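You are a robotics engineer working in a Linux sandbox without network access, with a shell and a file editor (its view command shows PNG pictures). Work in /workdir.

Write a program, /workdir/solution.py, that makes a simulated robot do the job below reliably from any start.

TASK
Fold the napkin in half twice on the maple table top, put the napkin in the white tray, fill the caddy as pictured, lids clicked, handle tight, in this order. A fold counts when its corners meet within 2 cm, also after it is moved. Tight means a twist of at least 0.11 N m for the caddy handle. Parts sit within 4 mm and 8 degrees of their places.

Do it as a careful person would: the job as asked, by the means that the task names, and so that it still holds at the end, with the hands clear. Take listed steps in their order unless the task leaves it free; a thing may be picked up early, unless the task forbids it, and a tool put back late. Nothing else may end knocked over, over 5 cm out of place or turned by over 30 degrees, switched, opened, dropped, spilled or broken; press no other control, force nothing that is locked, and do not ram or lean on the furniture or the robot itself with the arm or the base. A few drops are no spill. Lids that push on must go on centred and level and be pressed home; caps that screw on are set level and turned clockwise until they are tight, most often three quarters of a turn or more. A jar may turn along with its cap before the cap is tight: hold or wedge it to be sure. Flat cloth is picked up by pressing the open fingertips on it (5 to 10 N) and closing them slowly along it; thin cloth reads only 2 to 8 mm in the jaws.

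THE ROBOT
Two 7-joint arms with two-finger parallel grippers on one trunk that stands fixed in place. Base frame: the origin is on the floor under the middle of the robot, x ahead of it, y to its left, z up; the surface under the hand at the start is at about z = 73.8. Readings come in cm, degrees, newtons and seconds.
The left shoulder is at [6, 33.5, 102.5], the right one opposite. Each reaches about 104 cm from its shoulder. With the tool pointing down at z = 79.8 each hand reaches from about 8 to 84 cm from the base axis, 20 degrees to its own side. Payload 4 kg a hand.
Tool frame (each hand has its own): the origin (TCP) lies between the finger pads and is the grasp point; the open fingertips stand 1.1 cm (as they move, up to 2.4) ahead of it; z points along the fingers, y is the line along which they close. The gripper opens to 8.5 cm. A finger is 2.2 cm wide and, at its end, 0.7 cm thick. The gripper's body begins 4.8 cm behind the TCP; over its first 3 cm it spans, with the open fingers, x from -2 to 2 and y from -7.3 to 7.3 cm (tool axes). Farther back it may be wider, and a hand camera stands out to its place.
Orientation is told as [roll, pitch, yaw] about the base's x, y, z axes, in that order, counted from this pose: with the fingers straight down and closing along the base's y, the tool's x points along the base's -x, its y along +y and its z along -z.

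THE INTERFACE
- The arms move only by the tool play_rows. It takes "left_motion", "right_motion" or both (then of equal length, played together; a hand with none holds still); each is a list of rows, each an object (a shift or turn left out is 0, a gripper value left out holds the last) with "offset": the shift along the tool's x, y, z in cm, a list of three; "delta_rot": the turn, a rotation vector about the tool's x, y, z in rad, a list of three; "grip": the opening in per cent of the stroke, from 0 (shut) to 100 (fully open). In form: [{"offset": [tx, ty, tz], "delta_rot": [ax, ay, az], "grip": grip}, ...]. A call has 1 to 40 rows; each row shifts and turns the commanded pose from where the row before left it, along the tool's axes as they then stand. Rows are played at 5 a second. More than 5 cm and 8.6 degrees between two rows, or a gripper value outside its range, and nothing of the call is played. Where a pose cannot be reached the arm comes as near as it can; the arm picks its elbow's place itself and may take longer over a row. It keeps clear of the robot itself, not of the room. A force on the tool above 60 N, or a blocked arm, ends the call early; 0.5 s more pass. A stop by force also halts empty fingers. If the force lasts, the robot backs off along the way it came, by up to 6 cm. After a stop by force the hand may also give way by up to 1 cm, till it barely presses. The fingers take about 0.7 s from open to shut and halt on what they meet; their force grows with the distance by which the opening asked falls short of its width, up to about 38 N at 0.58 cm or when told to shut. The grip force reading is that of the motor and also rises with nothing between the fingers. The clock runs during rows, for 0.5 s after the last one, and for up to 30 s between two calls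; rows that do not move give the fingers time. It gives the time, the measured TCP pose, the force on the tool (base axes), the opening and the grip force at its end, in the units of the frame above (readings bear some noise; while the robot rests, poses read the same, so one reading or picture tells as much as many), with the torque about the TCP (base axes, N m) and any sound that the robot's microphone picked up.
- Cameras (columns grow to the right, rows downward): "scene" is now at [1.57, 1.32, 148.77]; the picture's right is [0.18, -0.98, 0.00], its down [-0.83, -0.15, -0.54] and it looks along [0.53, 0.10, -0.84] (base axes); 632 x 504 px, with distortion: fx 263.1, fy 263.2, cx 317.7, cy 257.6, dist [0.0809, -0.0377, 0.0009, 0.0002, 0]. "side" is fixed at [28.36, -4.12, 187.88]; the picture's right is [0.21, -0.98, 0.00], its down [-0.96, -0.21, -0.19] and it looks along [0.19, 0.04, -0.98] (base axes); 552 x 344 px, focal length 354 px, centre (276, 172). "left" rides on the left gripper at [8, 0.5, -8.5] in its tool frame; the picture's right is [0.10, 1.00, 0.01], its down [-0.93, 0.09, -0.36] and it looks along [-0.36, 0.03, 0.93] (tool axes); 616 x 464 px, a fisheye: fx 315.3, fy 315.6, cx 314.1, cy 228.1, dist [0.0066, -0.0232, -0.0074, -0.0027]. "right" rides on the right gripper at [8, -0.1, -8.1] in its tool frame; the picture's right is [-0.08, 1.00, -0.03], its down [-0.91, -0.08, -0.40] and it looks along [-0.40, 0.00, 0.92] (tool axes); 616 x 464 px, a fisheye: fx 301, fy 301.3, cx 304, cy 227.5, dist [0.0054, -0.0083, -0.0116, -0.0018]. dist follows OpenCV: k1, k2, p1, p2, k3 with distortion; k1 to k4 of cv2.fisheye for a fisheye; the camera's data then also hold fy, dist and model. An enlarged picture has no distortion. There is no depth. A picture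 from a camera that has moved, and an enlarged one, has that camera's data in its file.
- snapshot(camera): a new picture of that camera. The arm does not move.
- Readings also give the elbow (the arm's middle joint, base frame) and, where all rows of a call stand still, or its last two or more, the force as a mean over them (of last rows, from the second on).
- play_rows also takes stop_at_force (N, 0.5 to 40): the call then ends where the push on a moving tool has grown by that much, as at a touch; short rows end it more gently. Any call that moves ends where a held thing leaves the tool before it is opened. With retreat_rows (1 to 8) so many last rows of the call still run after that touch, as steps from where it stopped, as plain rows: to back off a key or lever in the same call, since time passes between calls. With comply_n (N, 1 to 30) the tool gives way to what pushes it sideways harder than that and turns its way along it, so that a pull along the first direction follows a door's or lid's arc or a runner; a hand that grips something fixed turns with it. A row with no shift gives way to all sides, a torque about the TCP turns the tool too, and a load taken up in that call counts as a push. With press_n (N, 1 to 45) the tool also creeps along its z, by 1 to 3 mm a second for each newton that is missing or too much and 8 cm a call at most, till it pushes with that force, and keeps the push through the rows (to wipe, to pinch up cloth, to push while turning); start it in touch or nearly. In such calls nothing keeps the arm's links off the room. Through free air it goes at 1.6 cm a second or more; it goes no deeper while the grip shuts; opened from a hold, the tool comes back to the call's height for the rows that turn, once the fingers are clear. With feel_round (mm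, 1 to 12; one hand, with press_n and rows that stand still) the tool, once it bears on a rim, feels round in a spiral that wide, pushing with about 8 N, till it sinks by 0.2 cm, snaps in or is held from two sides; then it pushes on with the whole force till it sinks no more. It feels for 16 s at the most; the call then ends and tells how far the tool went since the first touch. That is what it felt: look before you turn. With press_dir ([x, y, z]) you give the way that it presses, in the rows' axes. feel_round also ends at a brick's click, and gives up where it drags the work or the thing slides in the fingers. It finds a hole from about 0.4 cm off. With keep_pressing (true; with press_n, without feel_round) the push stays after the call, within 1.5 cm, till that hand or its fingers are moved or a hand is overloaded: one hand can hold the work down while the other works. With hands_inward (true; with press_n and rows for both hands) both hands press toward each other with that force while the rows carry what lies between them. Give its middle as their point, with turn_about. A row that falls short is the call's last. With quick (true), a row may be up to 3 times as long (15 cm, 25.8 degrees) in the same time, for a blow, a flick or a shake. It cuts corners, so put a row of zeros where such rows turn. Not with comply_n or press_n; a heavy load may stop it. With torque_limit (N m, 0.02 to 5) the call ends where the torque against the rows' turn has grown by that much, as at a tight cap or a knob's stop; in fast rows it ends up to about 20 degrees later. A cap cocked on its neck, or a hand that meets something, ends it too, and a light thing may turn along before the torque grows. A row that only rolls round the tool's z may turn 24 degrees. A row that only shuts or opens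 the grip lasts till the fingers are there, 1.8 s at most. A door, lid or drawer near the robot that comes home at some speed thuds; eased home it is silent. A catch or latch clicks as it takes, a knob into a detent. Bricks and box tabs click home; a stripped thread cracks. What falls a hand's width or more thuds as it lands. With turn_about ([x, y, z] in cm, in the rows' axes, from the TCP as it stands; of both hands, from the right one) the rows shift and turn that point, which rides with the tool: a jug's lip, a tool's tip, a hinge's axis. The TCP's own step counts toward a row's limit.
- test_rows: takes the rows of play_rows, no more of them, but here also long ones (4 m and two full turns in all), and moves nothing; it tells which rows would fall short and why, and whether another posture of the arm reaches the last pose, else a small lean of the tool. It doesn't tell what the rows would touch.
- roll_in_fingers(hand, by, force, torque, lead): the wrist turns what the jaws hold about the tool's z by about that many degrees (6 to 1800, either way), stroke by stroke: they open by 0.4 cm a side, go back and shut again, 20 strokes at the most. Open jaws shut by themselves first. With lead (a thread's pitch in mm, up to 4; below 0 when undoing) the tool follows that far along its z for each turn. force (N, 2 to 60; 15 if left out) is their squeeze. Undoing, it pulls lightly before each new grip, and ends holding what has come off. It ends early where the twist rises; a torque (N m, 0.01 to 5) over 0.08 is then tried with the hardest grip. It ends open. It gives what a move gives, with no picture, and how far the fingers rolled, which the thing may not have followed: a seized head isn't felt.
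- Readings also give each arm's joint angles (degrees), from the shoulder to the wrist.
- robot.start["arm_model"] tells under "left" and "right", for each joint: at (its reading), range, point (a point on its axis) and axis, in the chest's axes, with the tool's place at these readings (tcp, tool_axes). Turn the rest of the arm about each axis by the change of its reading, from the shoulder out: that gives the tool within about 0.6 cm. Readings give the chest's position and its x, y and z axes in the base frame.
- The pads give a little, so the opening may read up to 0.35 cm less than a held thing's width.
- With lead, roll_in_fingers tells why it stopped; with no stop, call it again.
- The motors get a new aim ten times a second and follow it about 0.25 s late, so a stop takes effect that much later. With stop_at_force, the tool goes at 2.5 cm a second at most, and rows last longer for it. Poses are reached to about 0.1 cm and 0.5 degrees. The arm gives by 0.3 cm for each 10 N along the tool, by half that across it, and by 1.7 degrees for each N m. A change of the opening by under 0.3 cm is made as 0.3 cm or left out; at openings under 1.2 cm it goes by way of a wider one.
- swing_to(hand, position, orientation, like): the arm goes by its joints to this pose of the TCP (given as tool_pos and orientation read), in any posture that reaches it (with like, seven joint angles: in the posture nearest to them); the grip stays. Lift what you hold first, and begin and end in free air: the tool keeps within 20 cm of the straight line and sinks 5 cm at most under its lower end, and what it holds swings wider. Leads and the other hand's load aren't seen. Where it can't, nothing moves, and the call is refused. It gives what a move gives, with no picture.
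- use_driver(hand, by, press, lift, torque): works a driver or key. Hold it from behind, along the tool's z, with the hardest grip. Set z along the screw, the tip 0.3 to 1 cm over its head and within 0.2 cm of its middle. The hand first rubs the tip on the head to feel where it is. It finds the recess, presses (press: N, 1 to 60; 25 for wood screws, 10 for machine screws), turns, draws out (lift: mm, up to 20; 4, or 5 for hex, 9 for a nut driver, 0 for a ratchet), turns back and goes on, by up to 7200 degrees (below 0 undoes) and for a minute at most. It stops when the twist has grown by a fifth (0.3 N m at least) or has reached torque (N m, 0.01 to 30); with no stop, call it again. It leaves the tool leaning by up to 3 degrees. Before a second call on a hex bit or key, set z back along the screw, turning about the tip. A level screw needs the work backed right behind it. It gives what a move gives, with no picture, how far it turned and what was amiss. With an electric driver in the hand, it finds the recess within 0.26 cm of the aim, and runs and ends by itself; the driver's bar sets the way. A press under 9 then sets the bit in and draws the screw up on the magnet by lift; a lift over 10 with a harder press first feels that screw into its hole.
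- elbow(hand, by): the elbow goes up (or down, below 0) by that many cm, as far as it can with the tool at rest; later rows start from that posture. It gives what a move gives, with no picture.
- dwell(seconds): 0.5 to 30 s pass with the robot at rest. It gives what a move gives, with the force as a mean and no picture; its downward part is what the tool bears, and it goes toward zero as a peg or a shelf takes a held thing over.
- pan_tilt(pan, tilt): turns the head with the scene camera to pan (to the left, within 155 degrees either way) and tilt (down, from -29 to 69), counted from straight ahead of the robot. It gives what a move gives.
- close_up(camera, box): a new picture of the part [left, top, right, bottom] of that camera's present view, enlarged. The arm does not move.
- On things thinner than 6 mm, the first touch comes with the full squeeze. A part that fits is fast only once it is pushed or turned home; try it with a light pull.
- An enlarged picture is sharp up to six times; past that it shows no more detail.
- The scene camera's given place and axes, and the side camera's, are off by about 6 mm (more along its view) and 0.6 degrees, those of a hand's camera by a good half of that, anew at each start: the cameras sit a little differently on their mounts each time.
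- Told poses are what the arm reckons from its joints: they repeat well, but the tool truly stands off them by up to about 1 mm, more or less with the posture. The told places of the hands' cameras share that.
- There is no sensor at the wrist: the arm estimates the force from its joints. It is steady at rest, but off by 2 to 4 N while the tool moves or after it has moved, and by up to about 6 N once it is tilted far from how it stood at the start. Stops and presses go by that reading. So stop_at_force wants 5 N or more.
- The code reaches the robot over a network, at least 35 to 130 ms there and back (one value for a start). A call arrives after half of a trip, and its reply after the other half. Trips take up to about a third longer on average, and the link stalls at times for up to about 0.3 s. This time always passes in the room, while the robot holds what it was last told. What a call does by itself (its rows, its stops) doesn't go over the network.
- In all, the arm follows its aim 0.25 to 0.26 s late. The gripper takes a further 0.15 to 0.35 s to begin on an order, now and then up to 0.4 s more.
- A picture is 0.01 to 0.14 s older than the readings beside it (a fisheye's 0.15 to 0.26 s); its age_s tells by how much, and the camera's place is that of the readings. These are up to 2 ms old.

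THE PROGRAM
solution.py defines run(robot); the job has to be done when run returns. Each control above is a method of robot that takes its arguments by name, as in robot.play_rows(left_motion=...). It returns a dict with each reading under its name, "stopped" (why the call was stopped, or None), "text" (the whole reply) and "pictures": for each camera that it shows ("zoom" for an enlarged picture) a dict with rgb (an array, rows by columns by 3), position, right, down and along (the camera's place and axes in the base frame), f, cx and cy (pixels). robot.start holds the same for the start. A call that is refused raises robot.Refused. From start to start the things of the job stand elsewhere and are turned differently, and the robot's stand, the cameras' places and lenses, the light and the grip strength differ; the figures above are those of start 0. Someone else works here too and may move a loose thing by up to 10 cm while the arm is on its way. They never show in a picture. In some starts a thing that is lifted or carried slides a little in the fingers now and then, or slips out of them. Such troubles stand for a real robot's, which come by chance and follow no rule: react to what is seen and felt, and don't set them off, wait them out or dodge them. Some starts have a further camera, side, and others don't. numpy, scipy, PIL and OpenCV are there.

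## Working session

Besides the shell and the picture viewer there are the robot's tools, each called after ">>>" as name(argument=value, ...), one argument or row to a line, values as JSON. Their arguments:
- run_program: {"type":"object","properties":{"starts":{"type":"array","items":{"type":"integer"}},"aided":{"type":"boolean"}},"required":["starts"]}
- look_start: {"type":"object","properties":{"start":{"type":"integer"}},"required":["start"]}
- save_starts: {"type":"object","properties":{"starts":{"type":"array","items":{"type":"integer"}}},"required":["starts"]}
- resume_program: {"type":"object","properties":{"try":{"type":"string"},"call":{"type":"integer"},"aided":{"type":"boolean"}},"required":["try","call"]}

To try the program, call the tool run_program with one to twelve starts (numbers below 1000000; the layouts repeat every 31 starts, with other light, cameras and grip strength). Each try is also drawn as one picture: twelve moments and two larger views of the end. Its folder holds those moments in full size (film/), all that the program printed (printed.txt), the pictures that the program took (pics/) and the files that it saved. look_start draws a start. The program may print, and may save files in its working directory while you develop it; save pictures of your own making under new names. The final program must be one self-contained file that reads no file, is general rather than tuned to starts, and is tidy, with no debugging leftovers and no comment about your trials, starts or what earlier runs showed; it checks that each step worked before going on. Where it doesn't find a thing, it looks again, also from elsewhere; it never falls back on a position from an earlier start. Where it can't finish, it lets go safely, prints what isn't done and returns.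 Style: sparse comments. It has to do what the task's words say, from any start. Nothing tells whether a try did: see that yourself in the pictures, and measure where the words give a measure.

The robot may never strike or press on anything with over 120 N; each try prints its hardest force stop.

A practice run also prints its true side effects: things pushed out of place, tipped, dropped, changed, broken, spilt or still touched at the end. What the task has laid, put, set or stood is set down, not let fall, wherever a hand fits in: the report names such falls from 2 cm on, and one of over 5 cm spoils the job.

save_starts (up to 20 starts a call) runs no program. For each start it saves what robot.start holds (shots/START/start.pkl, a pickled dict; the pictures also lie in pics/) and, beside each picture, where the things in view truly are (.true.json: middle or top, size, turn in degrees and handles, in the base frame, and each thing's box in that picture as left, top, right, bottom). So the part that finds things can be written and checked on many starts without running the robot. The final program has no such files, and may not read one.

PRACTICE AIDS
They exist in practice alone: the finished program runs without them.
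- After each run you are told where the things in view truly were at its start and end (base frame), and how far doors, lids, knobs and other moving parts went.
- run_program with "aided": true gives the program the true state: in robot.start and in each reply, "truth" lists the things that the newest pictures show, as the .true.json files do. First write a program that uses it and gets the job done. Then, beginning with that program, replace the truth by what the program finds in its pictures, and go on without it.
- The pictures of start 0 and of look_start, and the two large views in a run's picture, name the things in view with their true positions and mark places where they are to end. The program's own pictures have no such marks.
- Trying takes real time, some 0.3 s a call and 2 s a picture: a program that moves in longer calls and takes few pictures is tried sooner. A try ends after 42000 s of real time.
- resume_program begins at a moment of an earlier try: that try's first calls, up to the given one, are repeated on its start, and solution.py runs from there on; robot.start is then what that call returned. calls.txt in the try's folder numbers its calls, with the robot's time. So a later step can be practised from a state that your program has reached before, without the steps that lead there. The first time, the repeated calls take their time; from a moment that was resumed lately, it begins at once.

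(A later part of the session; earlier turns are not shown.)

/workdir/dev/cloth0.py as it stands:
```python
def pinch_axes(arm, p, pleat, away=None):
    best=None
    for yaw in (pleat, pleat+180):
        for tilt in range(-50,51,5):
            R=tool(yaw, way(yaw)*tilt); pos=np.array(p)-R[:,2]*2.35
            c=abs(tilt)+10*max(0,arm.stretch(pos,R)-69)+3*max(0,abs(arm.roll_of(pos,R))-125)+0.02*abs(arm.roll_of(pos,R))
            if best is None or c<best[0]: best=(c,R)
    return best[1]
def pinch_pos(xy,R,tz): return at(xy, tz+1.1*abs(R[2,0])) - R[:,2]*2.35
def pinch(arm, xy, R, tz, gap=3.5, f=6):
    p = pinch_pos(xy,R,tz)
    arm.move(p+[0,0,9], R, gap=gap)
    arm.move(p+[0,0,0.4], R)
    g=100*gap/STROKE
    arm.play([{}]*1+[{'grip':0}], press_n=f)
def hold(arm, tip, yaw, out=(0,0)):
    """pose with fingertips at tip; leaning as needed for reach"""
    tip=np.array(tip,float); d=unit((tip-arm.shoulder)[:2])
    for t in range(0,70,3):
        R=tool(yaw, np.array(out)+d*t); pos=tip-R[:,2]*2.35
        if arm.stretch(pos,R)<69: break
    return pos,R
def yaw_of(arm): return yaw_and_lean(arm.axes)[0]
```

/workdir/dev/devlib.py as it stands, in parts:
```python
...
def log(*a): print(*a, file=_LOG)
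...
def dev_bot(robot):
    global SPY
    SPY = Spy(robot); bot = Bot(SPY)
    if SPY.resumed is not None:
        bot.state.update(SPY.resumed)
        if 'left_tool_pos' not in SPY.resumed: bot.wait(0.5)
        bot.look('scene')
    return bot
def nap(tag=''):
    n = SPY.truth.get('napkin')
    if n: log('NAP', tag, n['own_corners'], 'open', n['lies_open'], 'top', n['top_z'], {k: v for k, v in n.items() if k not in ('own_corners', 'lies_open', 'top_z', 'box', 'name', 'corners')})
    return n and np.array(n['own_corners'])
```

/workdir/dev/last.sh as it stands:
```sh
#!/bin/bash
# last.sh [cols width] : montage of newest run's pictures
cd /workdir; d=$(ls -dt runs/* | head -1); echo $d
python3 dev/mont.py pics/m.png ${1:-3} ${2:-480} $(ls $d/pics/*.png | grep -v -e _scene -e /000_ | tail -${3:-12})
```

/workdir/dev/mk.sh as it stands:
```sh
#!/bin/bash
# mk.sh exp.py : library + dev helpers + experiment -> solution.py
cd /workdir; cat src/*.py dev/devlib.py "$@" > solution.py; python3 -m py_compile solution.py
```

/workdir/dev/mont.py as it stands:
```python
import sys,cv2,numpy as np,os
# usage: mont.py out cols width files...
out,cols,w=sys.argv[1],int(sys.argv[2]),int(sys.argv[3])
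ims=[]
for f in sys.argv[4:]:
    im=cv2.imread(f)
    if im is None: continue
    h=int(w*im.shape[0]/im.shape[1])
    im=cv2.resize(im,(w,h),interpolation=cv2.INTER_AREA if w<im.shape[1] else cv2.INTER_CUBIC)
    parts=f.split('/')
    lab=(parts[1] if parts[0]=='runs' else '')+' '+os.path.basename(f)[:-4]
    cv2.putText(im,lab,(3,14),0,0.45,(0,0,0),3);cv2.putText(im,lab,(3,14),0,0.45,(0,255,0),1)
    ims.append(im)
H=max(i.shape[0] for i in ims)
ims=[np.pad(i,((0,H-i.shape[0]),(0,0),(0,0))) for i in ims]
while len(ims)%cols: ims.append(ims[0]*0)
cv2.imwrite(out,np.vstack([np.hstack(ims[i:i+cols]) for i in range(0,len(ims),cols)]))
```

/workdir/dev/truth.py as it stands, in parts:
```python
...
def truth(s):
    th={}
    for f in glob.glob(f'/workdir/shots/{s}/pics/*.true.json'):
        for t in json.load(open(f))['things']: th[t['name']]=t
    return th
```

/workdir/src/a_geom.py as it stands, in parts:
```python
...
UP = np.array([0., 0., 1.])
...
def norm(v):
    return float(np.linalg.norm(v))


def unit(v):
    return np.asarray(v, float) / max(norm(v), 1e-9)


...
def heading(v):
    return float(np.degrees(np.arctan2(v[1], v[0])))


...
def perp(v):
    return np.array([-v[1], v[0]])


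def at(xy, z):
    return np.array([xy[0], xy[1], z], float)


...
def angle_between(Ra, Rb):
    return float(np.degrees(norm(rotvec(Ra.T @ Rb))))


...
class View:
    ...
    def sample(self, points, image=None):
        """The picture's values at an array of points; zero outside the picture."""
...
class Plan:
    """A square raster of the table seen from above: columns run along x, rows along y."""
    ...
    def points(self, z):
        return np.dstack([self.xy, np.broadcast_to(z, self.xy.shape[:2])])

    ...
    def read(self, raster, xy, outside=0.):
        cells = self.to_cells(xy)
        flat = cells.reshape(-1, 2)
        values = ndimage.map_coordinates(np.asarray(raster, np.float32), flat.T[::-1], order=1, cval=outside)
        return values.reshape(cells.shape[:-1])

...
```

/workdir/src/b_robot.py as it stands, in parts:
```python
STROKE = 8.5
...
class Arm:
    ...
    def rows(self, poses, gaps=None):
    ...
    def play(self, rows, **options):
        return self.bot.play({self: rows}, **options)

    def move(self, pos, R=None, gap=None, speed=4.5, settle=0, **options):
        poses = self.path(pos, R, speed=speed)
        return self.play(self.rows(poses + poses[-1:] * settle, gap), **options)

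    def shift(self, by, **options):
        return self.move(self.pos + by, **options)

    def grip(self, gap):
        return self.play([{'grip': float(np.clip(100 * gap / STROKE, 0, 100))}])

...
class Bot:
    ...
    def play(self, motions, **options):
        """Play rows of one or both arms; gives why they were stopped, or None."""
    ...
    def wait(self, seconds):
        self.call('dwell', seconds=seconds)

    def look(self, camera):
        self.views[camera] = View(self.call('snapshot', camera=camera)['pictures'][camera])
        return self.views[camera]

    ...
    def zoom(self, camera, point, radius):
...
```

View /workdir/pics/m.png

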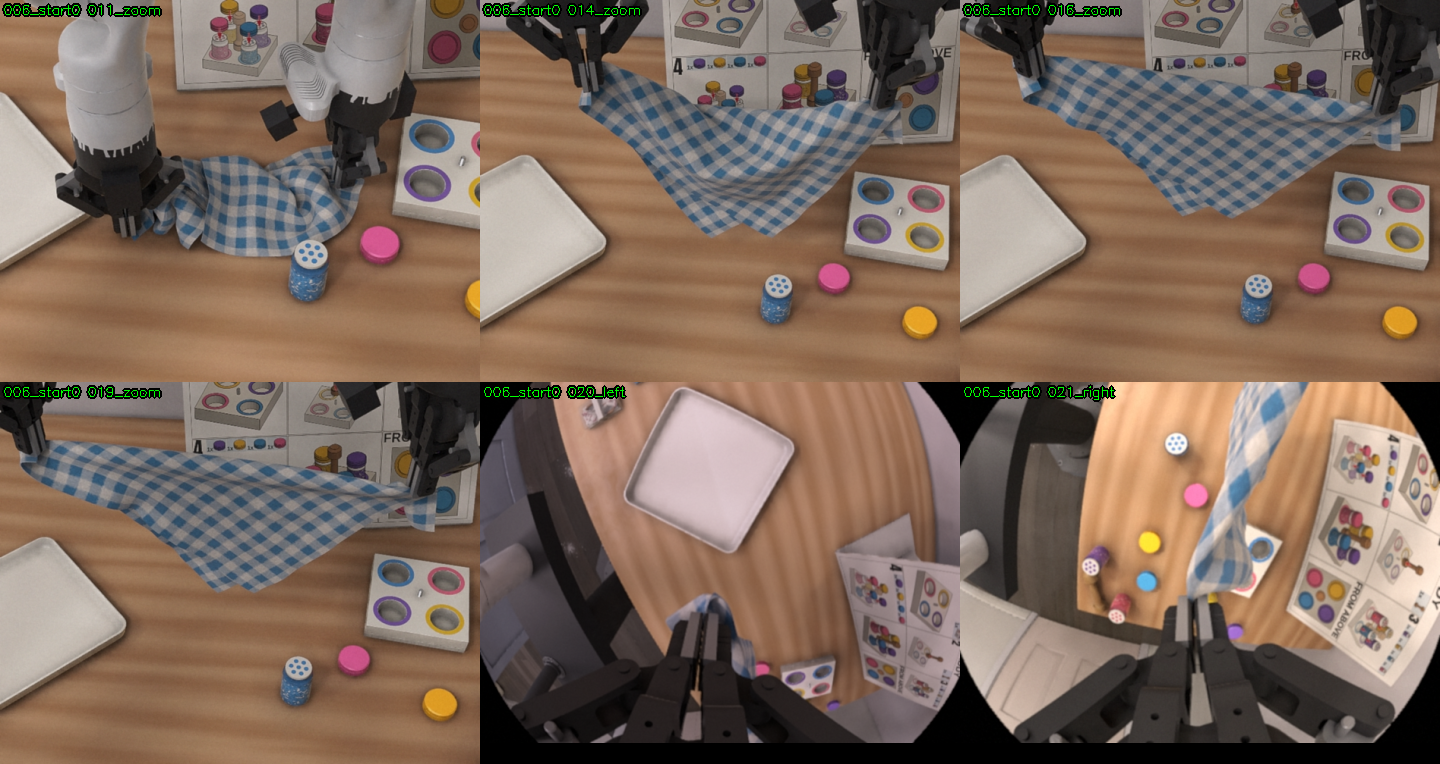

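```bash
cd /workdir; cat >> dev/cloth0.py <<'E'
def glide(bot, tracks, speed=3, gap=None, **opt):
    """tracks: {arm:[(pos,R),...]} same number of waypoints"""
    poses={a:[] for a in tracks}
    for i in range(len(next(iter(tracks.values())))):
        st={a:(poses[a][-1] if poses[a] else None) for a in tracks}
        n=max(len(a.path(*tracks[a][i],start=st[a],speed=speed)) for a in tracks)
        for a in tracks: poses[a]+=a.path(*tracks[a][i],start=st[a],rows=n)
    return bot.play({a:a.rows(p,gap) for a,p in poses.items()},**opt)
def topview(view, c, z, name, half=25, cell=0.08):
    P=Plan(c,half,cell); im=view.sample(P.points(z))[:,:,::-1].copy()
    im=np.ascontiguousarray(im.transpose(1,0,2)[::-1,::-1])
    for v in range(-100,120,5):
        i=int(P.n-1-(v-P.origin[0])/cell); j=int(P.n-1-(v-P.origin[1])/cell)
        if 0<i<P.n: cv2.putText(im,str(v),(2,i+4),0,0.45,(0,255,0)); im[i,25::12]=(0,255,0)
        if 0<j<P.n: cv2.putText(im,str(v),(j-8,P.n-4),0,0.45,(0,255,0)); im[:-20:12,j]=(0,255,0)
    cv2.imwrite(f'pics/{name}.png',im)
E
cat > dev/e3.py <<'E'
def run(robot):
    bot = dev_bot(robot); L,Rt=bot.arms
    tz=SPY.truth['maple table top']['top'][2]
    yl,yr=yaw_of(L),yaw_of(Rt)
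    path=[(47,27),(50,22),(58,12),(66,4)]
    glide(bot,{L:[hold(L,[x,30,tz+z],yl) for x,z in path],Rt:[hold(Rt,[x,-2,tz+z],yr) for x,z in path]})
    bot.zoom('scene',[55,12,78],20); nap()
    Rt.grip(5)
    Rt.move([55,-15,tz+25])
    v=bot.zoom('scene',[55,12,75],20); nap()
    topview(v,[55,12],tz,'900')
    bot.wait(0.5)
E
dev/mk.sh dev/cloth0.py dev/e3.py
```

```text
(no output)
```

>>> resume_program(
  try="006_start0",
  call=18,
  aided=true,
)

```text
start 0: the program ran to its end; ended at 35 s after 7 calls; force stops 0; side effects: ws napkin is still touched; picture: runs/007_start0/film.png
truly, at the start (base frame, cm): napkin middle [58.8, 9.7, 75.5], its own corners [[51.7, 19.1, 73.9], [52.2, 12.8, 74.0], [70.7, -1.1, 73.8], [52.4, 11.7, 75.3]], 29% lying open; maple table top top [65.0, 47.8, 73.8], turned -85.0 degrees; tray top [54.9, 37.4, 74.2], turned -43.0 degrees; sprinkle caddy middle [66.1, -14.7, 75.6], turned 87.0 degrees; pink sprinkle shaker middle [48.4, -32.0, 76.8], turned -78.0 degrees; blue sprinkle shaker middle [49.6, 0.3, 76.8], turned 144.0 degrees; yellow sprinkle shaker middle [64.6, -24.9, 76.8], turned 72.0 degrees; purple sprinkle shaker middle [41.8, -23.1, 76.8], turned -140.0 degrees; pink shaker lid middle [55.4, -6.7, 74.5], turned -41.0 degrees; blue shaker lid middle [52.1, -25.4, 74.5], turned -132.0 degrees; yellow shaker lid middle [50.4, -17.3, 74.5], turned -33.0 degrees; purple shaker lid middle [74.0, -31.8, 74.5], turned -22.0 degrees; caddy handle middle [42.2, -31.2, 75.2], turned -63.0 degrees; white tray middle [54.9, 37.4, 74.8], turned -43.0 degrees
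truly, at the end (base frame, cm): napkin middle [63.1, 13.1, 74.6], its own corners [[64.6, 29.0, 76.9], [49.2, 14.9, 74.0], [70.6, -5.6, 73.8], [51.0, 8.7, 74.0]], 44% lying open; maple table top top [65.0, 47.8, 73.8], turned -85.0 degrees; tray top [54.9, 37.4, 74.2], turned -43.0 degrees; sprinkle caddy middle [66.1, -14.7, 75.6], turned 87.0 degrees; pink sprinkle shaker middle [48.4, -32.0, 76.8], turned -78.0 degrees; blue sprinkle shaker middle [49.6, 0.3, 76.8], turned 144.0 degrees; yellow sprinkle shaker middle [64.6, -24.9, 76.8], turned 72.0 degrees; purple sprinkle shaker middle [41.8, -23.1, 76.8], turned -140.0 degrees; pink shaker lid middle [55.4, -6.7, 74.5], turned -41.0 degrees; blue shaker lid middle [52.1, -25.4, 74.5], turned -132.0 degrees; yellow shaker lid middle [50.4, -17.3, 74.5], turned -33.0 degrees; purple shaker lid middle [74.0, -31.8, 74.5], turned -22.0 degrees; caddy handle middle [42.2, -31.2, 75.2], turned -63.0 degrees; white tray middle [54.9, 37.4, 74.8], turned -43.0 degrees; blue pack middle [50.0, 59.4, 74.8], turned -77.0 degrees; white pack middle [39.8, 54.5, 74.8], turned -83.0 degrees
```

```bash
cd /workdir; dev/last.sh 3 560 3; cut -c1-250 $(ls -dt runs/* | head -1)/log.txt | grep NAP; tail -2 $(ls -dt runs/* | head -1)/calls.txt
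```

```text
runs/007_start0
NAP  [[64.5, 29.0, 76.9], [49.2, 14.9, 74.0], [68.1, -5.8, 73.8], [51.0, 8.7, 74.0]] open 0.4 top 78.9 {'centre': [62.5, 13.0, 74.8]}
NAP  [[64.6, 29.0, 76.9], [49.2, 14.9, 74.0], [70.6, -5.6, 73.8], [51.0, 8.7, 74.0]] open 0.44 top 78.2 {'centre': [63.1, 13.1, 74.6]}
24 34.2 s close_up
25 35.4 s dwell
```

View /workdir/pics/m.png

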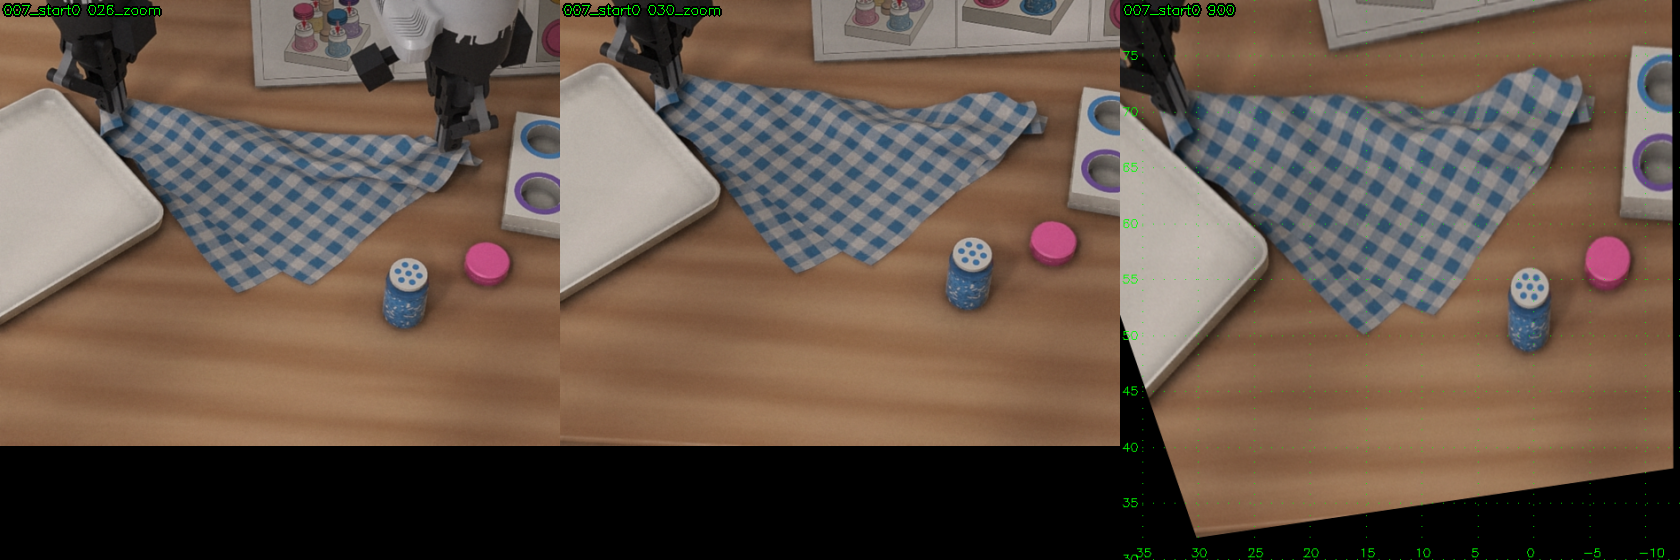

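```bash
cd /workdir
cat > dev/e4.py <<'E'
def run(robot):
    bot = dev_bot(robot); L,Rt=bot.arms
    tz=SPY.truth['maple table top']['top'][2]
    c=nap()
    D=c[3,:2]+[2.0,0]
    pinch(Rt,D,pinch_axes(Rt,at(D,tz),0),tz,gap=3.5)
    bot.look('right'); nap()
    yl,yr=yaw_of(L),yaw_of(Rt)
    glide(bot,{L:[hold(L,[66,26,tz+20],yl),hold(L,[66,22,tz+36],yl-50)],Rt:[hold(Rt,[49,10,tz+20],yr),hold(Rt,[41,22,tz+36],yr-45)]})
    bot.zoom('scene',[55,20,90],24); bot.zoom('side',[55,20,90],30); nap()
    Rt.shift([-10,0,0],speed=0.5,stop_at_force=5); nap(); log(norm(L.tip-Rt.tip))
    Rt.shift([0.7,0,0])
    bot.zoom('scene',[55,20,90],24)
    yl,yr=yaw_of(L),yaw_of(Rt); xl,xr=L.tip[0],Rt.tip[0]
    path=[(21,31),(17,27),(8,18)]
    glide(bot,{L:[hold(L,[xl,y,tz+z],yl) for y,z in path],Rt:[hold(Rt,[xr,y,tz+z],yr) for y,z in path]},speed=2)
    bot.zoom('scene',[55,15,80],22); nap(); bot.look('left'); bot.look('right')
    bot.wait(0.5)
E
dev/mk.sh dev/cloth0.py dev/e4.py
```

```text
(no output)
```

>>> resume_program(
  try="007_start0",
  call=25,
  aided=true,
)

```text
start 0: the program ran to its end; ended at 59 s after 16 calls; force stops 0; side effects: ws napkin is still touched; picture: runs/008_start0/film.png
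truly, at the start (base frame, cm): napkin middle [58.8, 9.7, 75.5], its own corners [[51.7, 19.1, 73.9], [52.2, 12.8, 74.0], [70.7, -1.1, 73.8], [52.4, 11.7, 75.3]], 29% lying open; maple table top top [65.0, 47.8, 73.8], turned -85.0 degrees; tray top [54.9, 37.4, 74.2], turned -43.0 degrees; sprinkle caddy middle [66.1, -14.7, 75.6], turned 87.0 degrees; pink sprinkle shaker middle [48.4, -32.0, 76.8], turned -78.0 degrees; blue sprinkle shaker middle [49.6, 0.3, 76.8], turned 144.0 degrees; yellow sprinkle shaker middle [64.6, -24.9, 76.8], turned 72.0 degrees; purple sprinkle shaker middle [41.8, -23.1, 76.8], turned -140.0 degrees; pink shaker lid middle [55.4, -6.7, 74.5], turned -41.0 degrees; blue shaker lid middle [52.1, -25.4, 74.5], turned -132.0 degrees; yellow shaker lid middle [50.4, -17.3, 74.5], turned -33.0 degrees; purple shaker lid middle [74.0, -31.8, 74.5], turned -22.0 degrees; caddy handle middle [42.2, -31.2, 75.2], turned -63.0 degrees; white tray middle [54.9, 37.4, 74.8], turned -43.0 degrees
truly, at the end (base frame, cm): napkin middle [68.4, 14.9, 76.9], its own corners [[64.4, 8.0, 90.7], [74.5, 22.2, 75.6], [66.7, 8.1, 73.8], [65.8, 26.5, 75.4]], 19% lying open; maple table top top [65.0, 47.8, 73.8], turned -85.0 degrees; tray top [54.9, 37.4, 74.2], turned -43.0 degrees; sprinkle caddy middle [66.1, -14.7, 75.6], turned 87.0 degrees; pink sprinkle shaker middle [48.4, -32.0, 76.8], turned -78.0 degrees; blue sprinkle shaker middle [49.6, 0.3, 76.8], turned 144.0 degrees; yellow sprinkle shaker middle [64.6, -24.9, 76.8], turned 72.0 degrees; purple sprinkle shaker middle [41.8, -23.1, 76.8], turned -140.0 degrees; pink shaker lid middle [55.4, -6.7, 74.5], turned -41.0 degrees; blue shaker lid middle [52.1, -25.4, 74.5], turned -132.0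 degrees; yellow shaker lid middle [50.4, -17.3, 74.5], turned -33.0 degrees; purple shaker lid middle [74.0, -31.8, 74.5], turned -22.0 degrees; caddy handle middle [42.2, -31.2, 75.2], turned -63.0 degrees; caddy leaflet middle [88.1, -0.4, 87.0], turned -77.0 degrees; white tray middle [54.9, 37.4, 74.8], turned -43.0 degrees
```

```bash
cd /workdir; dev/last.sh 4 440 8; cut -c1-250 $(ls -dt runs/* | head -1)/log.txt | grep -v -e close_up -e snapshot; tail -1 $(ls -dt runs/* | head -1)/calls.txt
```

```text
runs/008_start0
NAP  [[64.6, 29.0, 76.9], [49.2, 14.9, 74.0], [70.6, -5.6, 73.8], [51.0, 8.7, 74.0]] open 0.44 top 78.2 {'centre': [63.1, 13.1, 74.6]}
  #2 play_rows  r10.3 t39.9 R [52.99, 8.58, 85.19] [0.0, -0.1, -179.9] F[-1.2, 1.8, 0.1] g3.57 j[36, 54, -11, 58, 10, 69, -47] 
  #3 play_rows  r2.8 t41.1 R [53.0, 8.75, 76.55] [0.1, 0.1, -180.0] F[-1.1, 1.9, -1.3] g3.57 j[37, 60, -10, 62, 10, 59, -48] 
  #4 play_rows {'press_n': 6} r5.9 t42.9 R [53.05, 8.82, 76.27] [-0.1, 0.4, -180.0] F[-1.6, 0.1, 6.9] g0.0 j[37, 60, -10, 63, 10, 58, -48] 
NAP  [[64.3, 29.2, 77.5], [49.2, 13.1, 74.0], [71.0, -5.5, 73.8], [51.3, 6.9, 74.0]] open 0.46 top 78.3 {'centre': [63.3, 12.4, 74.4]}
  #6 play_rows  r11.5 t47.1 L [65.68, 22.21, 112.13] [4.5, 7.8, -159.7] F[-0.8, -1.0, 0.8] g0.12 j[10, 36, 0, 42, 0, 93, -30] R [40.88, 21.51, 111.51] [-14.3, -3.0, 135.3] F[0.0, 1.4, 0.1] g0.0 j[57, 38, -2, 41, 1, 86, -103] 
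NAP  [[64.4, 22.6, 109.0], [74.1, 19.8, 82.9], [66.5, 8.0, 73.8], [68.4, 31.3, 80.0]] open 0.11 top 110.5 {'centre': [68.3, 20.9, 88.0]}
  #9 play_rows {'stop_at_force': 5} r10.1 t52.1 R [30.91, 21.42, 111.57] [-14.4, -3.1, 135.4] F[-0.2, 2.2, -0.5] g0.0 j[66, 30, -2, 56, 3, 80, -112] 
NAP  [[64.5, 22.6, 109.0], [75.4, 23.4, 82.9], [66.6, 8.1, 73.8], [68.8, 30.9, 79.9]] open 0.12 top 110.5 {'centre': [68.2, 21.2, 88.0]}
34.81974941742772
  #10 play_rows  r1.7 t52.9 R [31.57, 21.32, 111.52] [-14.3, -3.1, 135.5] F[-1.1, 1.9, -0.5] g0.0 j[65, 30, -2, 55, 3, 80, -111] 
  #12 play_rows  r9.8 t57.0 L [66.02, 7.92, 94.18] [0.4, 0.0, -160.1] F[-0.5, 0.0, 1.1] g0.12 j[18, 54, -14, 41, 11, 85, -47] R [31.82, 8.05, 94.07] [-0.2, -0.2, 134.8] F[-0.6, 1.9, 0.0] g0.0 j[55, 29, -4, 88, 2, 63, -105] 
NAP  [[64.4, 8.0, 90.7], [74.5, 22.2, 75.6], [66.7, 8.1, 73.8], [65.8, 26.5, 75.4]] open 0.19 top 92.3 {'centre': [68.4, 14.9, 77.0]}
  #16 dwell {'seconds': 0.5} r3.0 t58.5  
41 58.5 s dwell
```

View /workdir/pics/m.png

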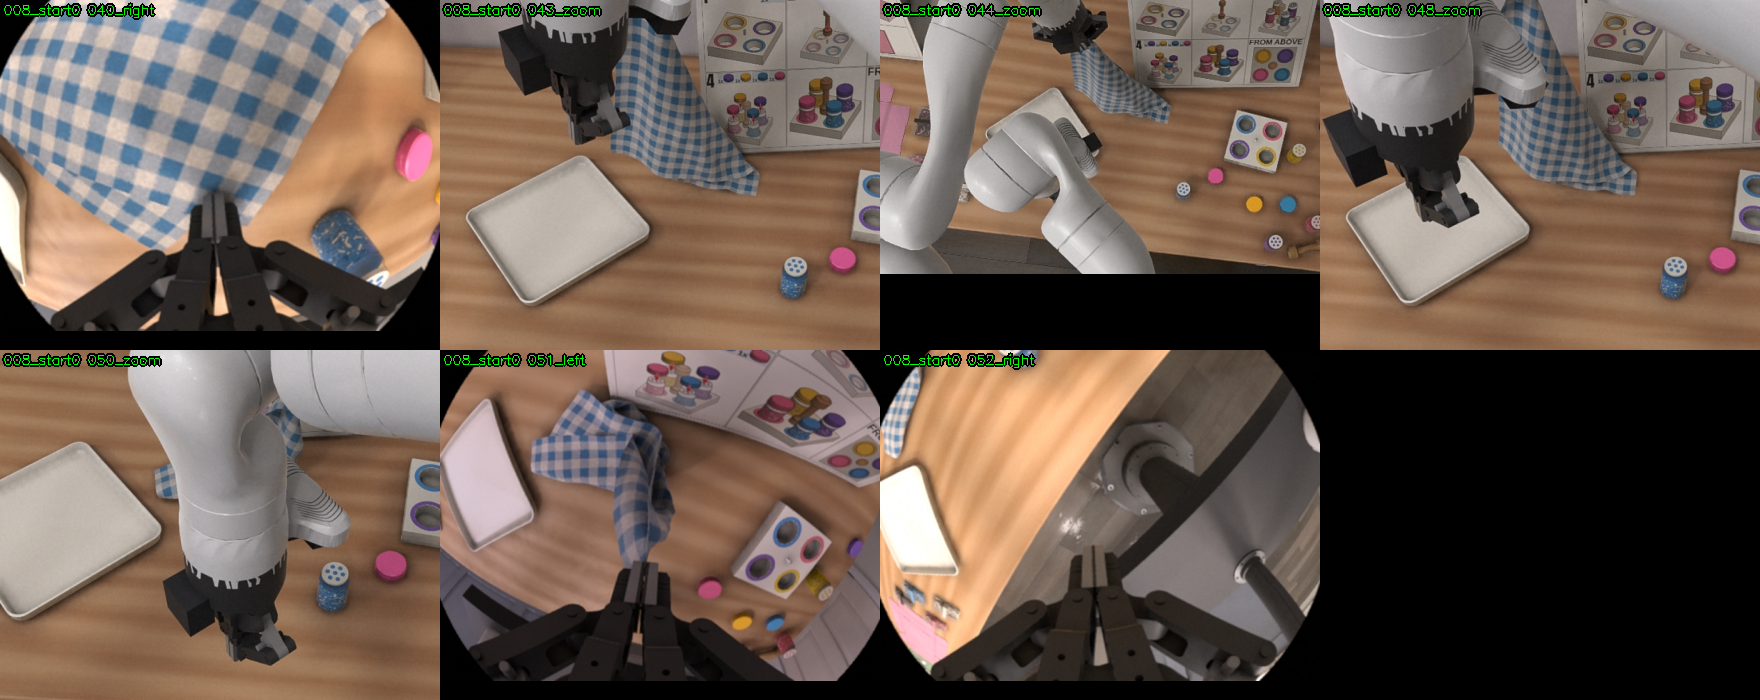

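```bash
cd /workdir; cat > dev/e5.py <<'E'
def run(robot):
    bot = dev_bot(robot); L,Rt=bot.arms
    tz=SPY.truth['maple table top']['top'][2]
    for (along,inset,gap,f,nrow) in [(2.6,1.3,3.0,7,1),(2.2,1.2,2.4,7,1),(1.9,1.1,1.8,10,1),(2.2,0.6,2.4,7,1),(2.6,1.3,3.0,7,3)]:
        c=nap()
        e=unit(c[2,:2]-c[3,:2]); n=perp(e)
        if n@(c[0,:2]-c[3,:2])<0: n=-n
        D=c[3,:2]+e*along+n*inset
        R=pinch_axes(Rt,at(D,tz),heading(n))
        p=pinch_pos(D,R,tz)
        if norm(Rt.pos-p)>8: Rt.move(p+[0,0,6],R,gap=gap)
        Rt.move(p+[0,0,0.4],R,gap=gap,speed=2)
        Rt.play([{}]+[{'grip':g} for g in np.linspace(100*gap/8.5,0,nrow+1)[1:]],press_n=f)
        g0=Rt.gap
        Rt.shift([0,0,3]); bot.look('right'); c=nap()
        log('TRIAL',(along,inset,gap,f,nrow),g0,Rt.gap,'corner rel tip',(c[3]-Rt.tip)@np.array([at(e,0),at(n,0),UP]).T)
        Rt.move(p+[0,0,0.5]); Rt.grip(gap+1); Rt.shift([0,0,4]); bot.look('right')
E
dev/mk.sh dev/cloth0.py dev/e5.py
```

```text
(no output)
```

>>> resume_program(
  try="007_start0",
  call=25,
  aided=true,
)

```text
start 0: the program ran to its end; ended at 76 s after 42 calls; force stops 0; side effects: ws napkin is still touched; picture: runs/009_start0/film.png
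truly, at the start (base frame, cm): napkin middle [58.8, 9.7, 75.5], its own corners [[51.7, 19.1, 73.9], [52.2, 12.8, 74.0], [70.7, -1.1, 73.8], [52.4, 11.7, 75.3]], 29% lying open; maple table top top [65.0, 47.8, 73.8], turned -85.0 degrees; tray top [54.9, 37.4, 74.2], turned -43.0 degrees; sprinkle caddy middle [66.1, -14.7, 75.6], turned 87.0 degrees; pink sprinkle shaker middle [48.4, -32.0, 76.8], turned -78.0 degrees; blue sprinkle shaker middle [49.6, 0.3, 76.8], turned 144.0 degrees; yellow sprinkle shaker middle [64.6, -24.9, 76.8], turned 72.0 degrees; purple sprinkle shaker middle [41.8, -23.1, 76.8], turned -140.0 degrees; pink shaker lid middle [55.4, -6.7, 74.5], turned -41.0 degrees; blue shaker lid middle [52.1, -25.4, 74.5], turned -132.0 degrees; yellow shaker lid middle [50.4, -17.3, 74.5], turned -33.0 degrees; purple shaker lid middle [74.0, -31.8, 74.5], turned -22.0 degrees; caddy handle middle [42.2, -31.2, 75.2], turned -63.0 degrees; white tray middle [54.9, 37.4, 74.8], turned -43.0 degrees
truly, at the end (base frame, cm): napkin middle [61.3, 13.3, 74.4], its own corners [[64.4, 29.2, 77.5], [48.9, 15.7, 74.0], [68.7, -6.2, 73.8], [46.8, 11.2, 73.8]], 47% lying open; maple table top top [65.0, 47.8, 73.8], turned -85.0 degrees; tray top [54.9, 37.4, 74.2], turned -43.0 degrees; sprinkle caddy middle [66.1, -14.7, 75.6], turned 87.0 degrees; pink sprinkle shaker middle [48.4, -32.0, 76.8], turned -78.0 degrees; blue sprinkle shaker middle [49.6, 0.3, 76.8], turned 144.0 degrees; yellow sprinkle shaker middle [64.6, -24.9, 76.8], turned 72.0 degrees; purple sprinkle shaker middle [41.8, -23.1, 76.8], turned -140.0 degrees; pink shaker lid middle [55.4, -6.7, 74.5], turned -41.0 degrees; blue shaker lid middle [52.1, -25.4, 74.5], turned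 -132.0 degrees; yellow shaker lid middle [50.4, -17.3, 74.5], turned -33.0 degrees; purple shaker lid middle [74.0, -31.8, 74.5], turned -22.0 degrees; caddy handle middle [42.2, -31.2, 75.2], turned -63.0 degrees; white tray middle [54.9, 37.4, 74.8], turned -43.0 degrees; white pack middle [39.8, 54.5, 74.8], turned -83.0 degrees; caddy leaflet middle [88.1, -0.4, 87.0], turned -77.0 degrees
```

```bash
cd /workdir; dev/last.sh 5 340 10; cut -c1-150 $(ls -dt runs/* | head -1)/log.txt | grep -e NAP -e TRIAL -e press_n| cut -c1-110
```

```text
runs/009_start0
NAP  [[64.6, 29.0, 76.9], [49.2, 14.9, 74.0], [70.6, -5.6, 73.8], [51.0, 8.7, 74.0]] open 0.44 top 78.2 {'cent
  #4 play_rows {'press_n': 7} r5.5 t41.9 R [54.0, 8.29, 76.28] [-0.1, 0.5, -126.0] F[-2.7, 0.3, 7.6] g0.09 j[3
NAP  [[64.4, 29.2, 77.4], [49.0, 15.4, 74.0], [68.8, -6.1, 73.8], [51.5, 10.4, 74.2]] open 0.45 top 78.2 {'cen
TRIAL (2.6, 1.3, 3.0, 7, 1) 0.09 0.09 corner rel tip [-3.16  0.35 -2.16]
NAP  [[64.4, 29.2, 77.4], [49.0, 15.4, 74.0], [68.8, -6.1, 73.8], [50.1, 9.2, 74.0]] open 0.46 top 78.2 {'cent
  #12 play_rows {'press_n': 7} r4.6 t49.5 R [52.7, 8.86, 76.25] [-0.1, 0.3, -129.0] F[-2.0, 0.9, 6.6] g0.17 j[
NAP  [[64.4, 29.1, 77.3], [49.0, 15.6, 74.0], [68.8, -6.1, 73.8], [50.8, 9.2, 75.1]] open 0.45 top 78.2 {'cent
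TRIAL (2.2, 1.2, 2.4, 7, 1) 0.17 0.17 corner rel tip [-1.64 -0.76 -1.25]
NAP  [[64.4, 29.1, 77.3], [49.0, 15.6, 74.0], [68.8, -6.1, 73.8], [49.2, 9.3, 73.8]] open 0.46 top 78.2 {'cent
  #20 play_rows {'press_n': 10} r4.3 t56.5 R [51.41, 8.99, 76.23] [0.1, 0.0, -128.7] F[-2.5, 0.4, 9.3] g0.17 j
NAP  [[64.4, 29.1, 77.2], [48.9, 15.7, 74.0], [68.7, -6.2, 73.8], [51.7, 11.1, 74.1]] open 0.46 top 78.2 {'cen
TRIAL (1.9, 1.1, 1.8, 10, 1) 0.17 0.17 corner rel tip [-1.05  1.88 -2.18]
NAP  [[64.4, 29.1, 77.2], [48.9, 15.7, 74.0], [68.7, -6.2, 73.8], [48.0, 10.4, 73.8]] open 0.47 top 78.2 {'cen
  #28 play_rows {'press_n': 7} r4.2 t63.9 R [50.22, 9.59, 76.24] [0.0, 0.2, -128.3] F[-1.4, -0.5, 8.4] g0.17 j
NAP  [[64.4, 29.1, 77.2], [48.9, 15.7, 74.0], [68.7, -6.2, 73.8], [49.9, 12.0, 74.6]] open 0.46 top 78.2 {'cen
TRIAL (2.2, 0.6, 2.4, 7, 1) 0.17 0.17 corner rel tip [-1.68  1.83 -1.75]
NAP  [[64.4, 29.1, 77.2], [48.9, 15.7, 74.0], [68.7, -6.2, 73.8], [47.1, 11.1, 73.8]] open 0.47 top 78.2 {'cen
  #36 play_rows {'press_n': 7} r8.2 t72.2 R [50.07, 10.63, 76.27] [-0.3, 0.1, -128.8] F[-0.5, -1.5, 7.4] g0.29
NAP  [[64.4, 29.3, 77.5], [48.9, 15.7, 74.0], [68.7, -6.2, 73.8], [48.6, 10.4, 75.0]] open 0.46 top 78.2 {'cen
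TRIAL (2.6, 1.3, 3.0, 7, 3) 0.29 0.2 corner rel tip [-0.96 -0.9  -1.34]
```

View /workdir/pics/m.png

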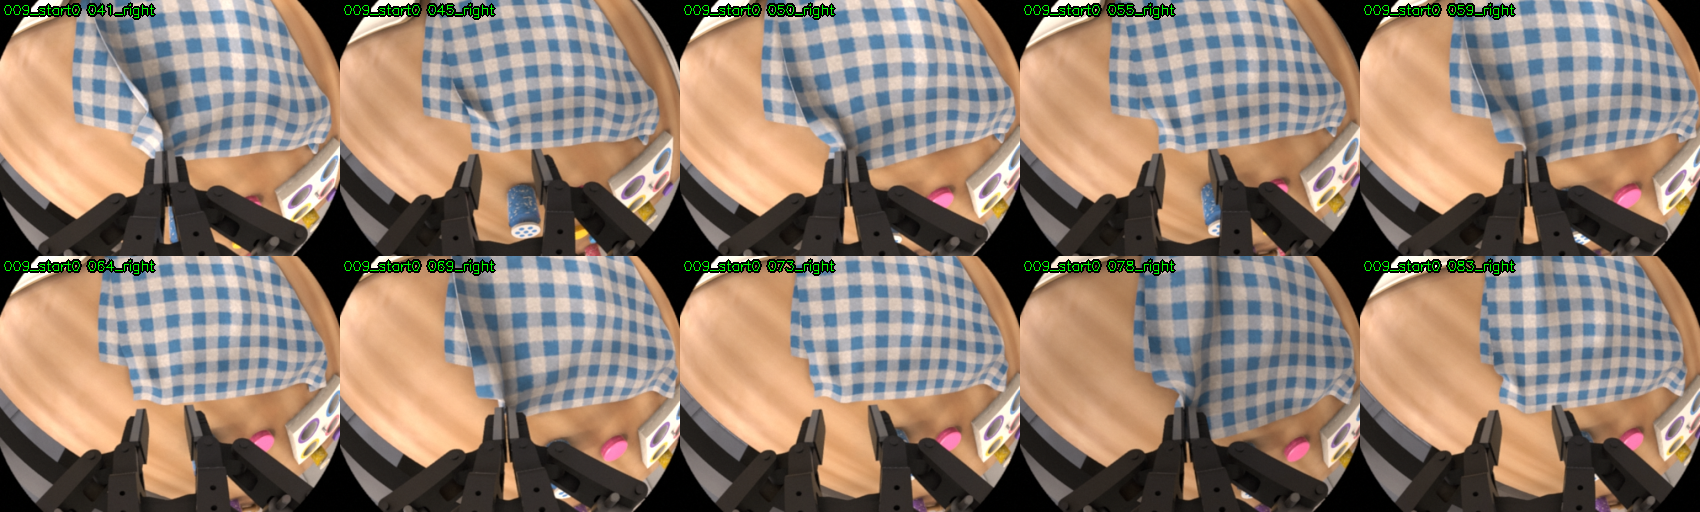

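```bash
cd /workdir
cat > dev/e4.py <<'E'
def run(robot):
    bot = dev_bot(robot); L,Rt=bot.arms
    tz=SPY.truth['maple table top']['top'][2]
    c=nap()
    e=unit(c[2,:2]-c[3,:2]); n=perp(e)
    if n@(c[0,:2]-c[3,:2])<0: n=-n
    D=c[3,:2]+e*2.2+n*1.2
    pinch(Rt,D,pinch_axes(Rt,at(D,tz),heading(n)),tz,gap=2.4,f=7)
    yl,yr=yaw_of(L),yaw_of(Rt)
    glide(bot,{L:[hold(L,[66,26,tz+20],yl),hold(L,[67,20,tz+36],yl-50)],Rt:[hold(Rt,[49,10,tz+20],yr),hold(Rt,[42,20,tz+36],yr-heading(n))]})
    bot.zoom('side',[55,20,90],30); nap()
    Rt.shift([-10,0,0],speed=0.5,stop_at_force=5); nap(); log(norm(L.tip-Rt.tip))
    Rt.shift([0.7,0,0])
    bot.look('left'); bot.look('right')
    yl,yr=yaw_of(L),yaw_of(Rt); xl,xr=L.tip[0],Rt.tip[0]
    path=[(20,31),(16,27),(7,18)]
    glide(bot,{L:[hold(L,[xl,y,tz+z],yl) for y,z in path],Rt:[hold(Rt,[xr,y,tz+z],yr) for y,z in path]},speed=2)
    bot.zoom('side',[55,15,80],25); nap(); bot.look('left'); bot.look('right')
    bot.wait(0.5)
E
dev/mk.sh dev/cloth0.py dev/e4.py
```

```text
(no output)
```

>>> resume_program(
  try="007_start0",
  call=25,
  aided=true,
)

```text
start 0: the program ran to its end; ended at 59 s after 15 calls; force stops 0; side effects: ws napkin is still touched; picture: runs/010_start0/film.png
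truly, at the start (base frame, cm): napkin middle [58.8, 9.7, 75.5], its own corners [[51.7, 19.1, 73.9], [52.2, 12.8, 74.0], [70.7, -1.1, 73.8], [52.4, 11.7, 75.3]], 29% lying open; maple table top top [65.0, 47.8, 73.8], turned -85.0 degrees; tray top [54.9, 37.4, 74.2], turned -43.0 degrees; sprinkle caddy middle [66.1, -14.7, 75.6], turned 87.0 degrees; pink sprinkle shaker middle [48.4, -32.0, 76.8], turned -78.0 degrees; blue sprinkle shaker middle [49.6, 0.3, 76.8], turned 144.0 degrees; yellow sprinkle shaker middle [64.6, -24.9, 76.8], turned 72.0 degrees; purple sprinkle shaker middle [41.8, -23.1, 76.8], turned -140.0 degrees; pink shaker lid middle [55.4, -6.7, 74.5], turned -41.0 degrees; blue shaker lid middle [52.1, -25.4, 74.5], turned -132.0 degrees; yellow shaker lid middle [50.4, -17.3, 74.5], turned -33.0 degrees; purple shaker lid middle [74.0, -31.8, 74.5], turned -22.0 degrees; caddy handle middle [42.2, -31.2, 75.2], turned -63.0 degrees; white tray middle [54.9, 37.4, 74.8], turned -43.0 degrees
truly, at the end (base frame, cm): napkin middle [68.5, 14.7, 77.1], its own corners [[65.4, 7.3, 90.7], [74.0, 22.1, 73.8], [66.5, 5.9, 73.8], [69.9, 27.0, 73.8]], 19% lying open; maple table top top [65.0, 47.8, 73.8], turned -85.0 degrees; tray top [54.9, 37.4, 74.2], turned -43.0 degrees; sprinkle caddy middle [66.1, -14.7, 75.6], turned 87.0 degrees; pink sprinkle shaker middle [48.4, -32.0, 76.8], turned -78.0 degrees; blue sprinkle shaker middle [49.6, 0.3, 76.8], turned 144.0 degrees; yellow sprinkle shaker middle [64.6, -24.9, 76.8], turned 72.0 degrees; purple sprinkle shaker middle [41.8, -23.1, 76.8], turned -140.0 degrees; pink shaker lid middle [55.4, -6.7, 74.5], turned -41.0 degrees; blue shaker lid middle [52.1, -25.4, 74.5], turned -132.0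 degrees; yellow shaker lid middle [50.4, -17.3, 74.5], turned -33.0 degrees; purple shaker lid middle [74.0, -31.8, 74.5], turned -22.0 degrees; caddy handle middle [42.2, -31.2, 75.2], turned -63.0 degrees; caddy leaflet middle [88.1, -0.4, 87.0], turned -77.0 degrees; white tray middle [54.9, 37.4, 74.8], turned -43.0 degrees
```

```bash
cd /workdir; dev/last.sh 3 440 6; cut -c1-250 $(ls -dt runs/* | head -1)/log.txt | grep -v -e close_up -e snapshot | tail -9; tail -1 $(ls -dt runs/* | head -1)/calls.txt
```

```text
runs/010_start0
  #5 play_rows  r13.6 t45.9 L [66.53, 20.18, 112.13] [6.6, 10.2, -159.2] F[0.6, 0.0, 0.6] g0.12 j[16, 36, 11, 44, -7, 89, -29] R [41.76, 19.57, 111.54] [-12.3, 8.3, 179.1] F[-2.0, 1.2, -0.7] g0.0 j[50, 36, -13, 45, 9, 84, -60] 
NAP  [[65.5, 20.6, 109.0], [76.6, 22.8, 83.1], [66.5, 5.7, 73.8], [68.5, 29.9, 80.3]] open 0.12 top 110.5 {'centre': [69.1, 19.1, 88.1]}
  #7 play_rows {'stop_at_force': 5} r12.2 t52.0 R [31.72, 19.63, 111.48] [-12.3, 8.3, 179.1] F[-0.4, 0.5, -1.6] g0.0 j[48, 31, -35, 59, 23, 81, -77] 
NAP  [[65.5, 20.6, 108.9], [76.1, 20.6, 82.9], [66.5, 5.9, 73.8], [69.8, 29.5, 80.1]] open 0.12 top 110.5 {'centre': [69.1, 19.0, 88.1]}
34.96466218621992
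  #8 play_rows  r2.3 t52.9 R [32.44, 19.69, 111.52] [-12.3, 8.3, 179.0] F[-1.2, 3.0, -0.7] g0.0 j[48, 32, -34, 58, 23, 81, -76] 
  #11 play_rows  r10.8 t57.3 L [66.9, 7.11, 94.14] [2.2, 2.4, -159.9] F[0.3, -0.5, 0.6] g0.12 j[19, 53, -10, 44, 8, 81, -47] R [32.79, 6.93, 94.15] [-0.1, -0.2, 179.9] F[1.3, 1.5, 0.4] g0.0 j[34, 33, -35, 88, 20, 66, -73] 
NAP  [[65.4, 7.3, 90.7], [74.0, 22.1, 73.8], [66.5, 5.9, 73.8], [69.9, 27.0, 73.8]] open 0.19 top 92.3 {'centre': [68.5, 14.7, 77.1]}
  #15 dwell {'seconds': 0.5} r2.8 t58.9  
40 58.9 s dwell
```

View /workdir/pics/m.png

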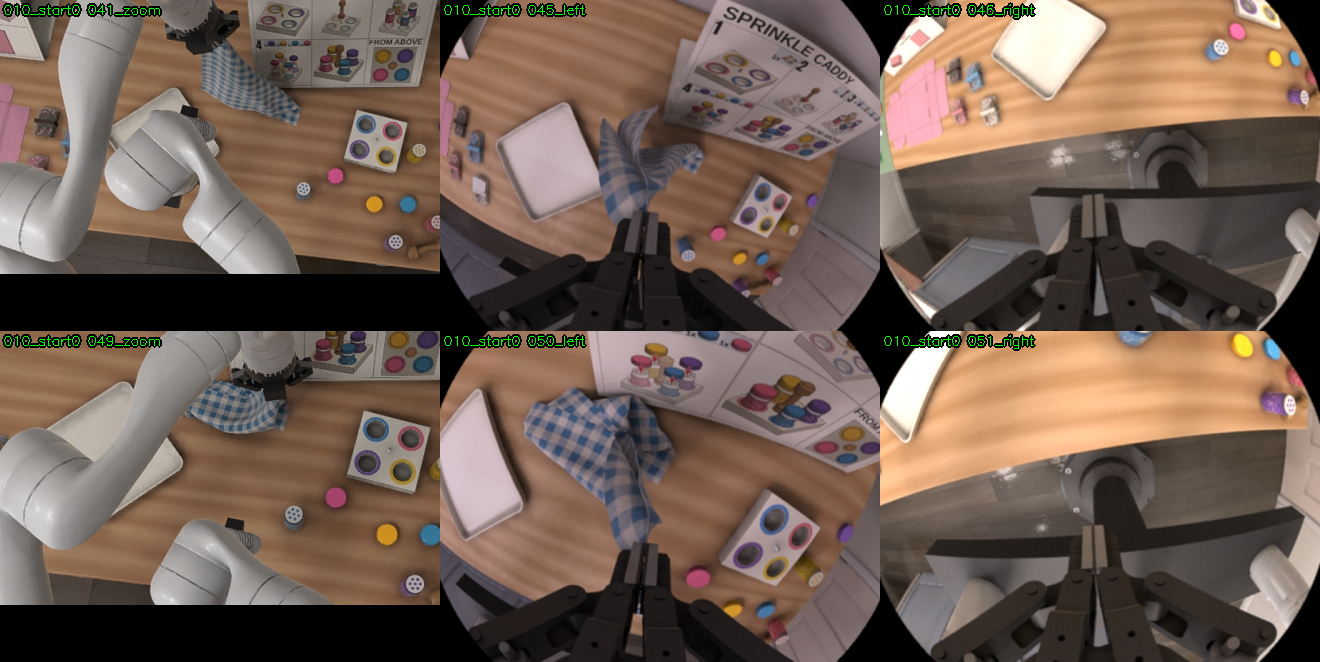

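```bash
cd /workdir; cut -c1-200 runs/010_start0/log.txt | head -5
```

```text
  #1 snapshot {'camera': 'scene'} r0.8 t  
NAP  [[64.6, 29.0, 76.9], [49.2, 14.9, 74.0], [70.6, -5.6, 73.8], [51.0, 8.7, 74.0]] open 0.44 top 78.2 {'centre': [63.1, 13.1, 74.6]}
  #2 play_rows  r7.6 t38.5 R [53.48, 8.31, 85.15] [0.0, 0.2, -126.1] F[-0.5, 0.7, -0.6] g2.44 j[31, 55, -24, 58, 20, 70, 2] 
  #3 play_rows  r3.3 t39.7 R [53.4, 8.3, 76.5] [0.0, -0.4, -126.0] F[-1.6, 1.2, 0.1] g2.44 j[32, 62, -22, 61, 22, 61, 0] 
  #4 play_rows {'press_n': 7} r6.5 t41.5 R [53.48, 8.32, 76.25] [0.1, -0.1, -126.1] F[-2.1, 3.0, 6.0] g0.0 j[32, 62, -22, 62, 22, 60, 0] 
```

```bash
cd /workdir; cat >> dev/cloth0.py <<'E'
def pinch(arm, xy, R, tz, gap=3.5, f=7, step=0.4):
    p = pinch_pos(xy,R,tz)
    if norm(arm.pos-p)>7 or angle_between(arm.axes,R)>20: arm.move(p+[0,0,8], R, gap=gap)
    arm.move(p+[0,0,0.4], R, gap=gap)
    gs=list(np.arange(gap-step,0.5,-step))+[0]
    arm.play([{}]+[{'grip':100*g/STROKE,'offset':[0.01*(-1)**i,0,0]} for i,g in enumerate(gs)]+[{'grip':0}], press_n=f)
    return arm.gap
E
python3 - <<'E'
s=open('/workdir/dev/e4.py').read()
s=s.replace("D=c[3,:2]+e*2.2+n*1.2","D=c[3,:2]+e*2.8+n*1.3").replace("    pinch(Rt,D,pinch_axes(Rt,at(D,tz),heading(n)),tz,gap=2.4,f=7)","    if pinch(Rt,D,pinch_axes(Rt,at(D,tz),heading(n)),tz,gap=3.8,f=7)<0.05: return")
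open('/workdir/dev/e4.py','w').write(s)
E
dev/mk.sh dev/cloth0.py dev/e4.py
```

```text
(no output)
```

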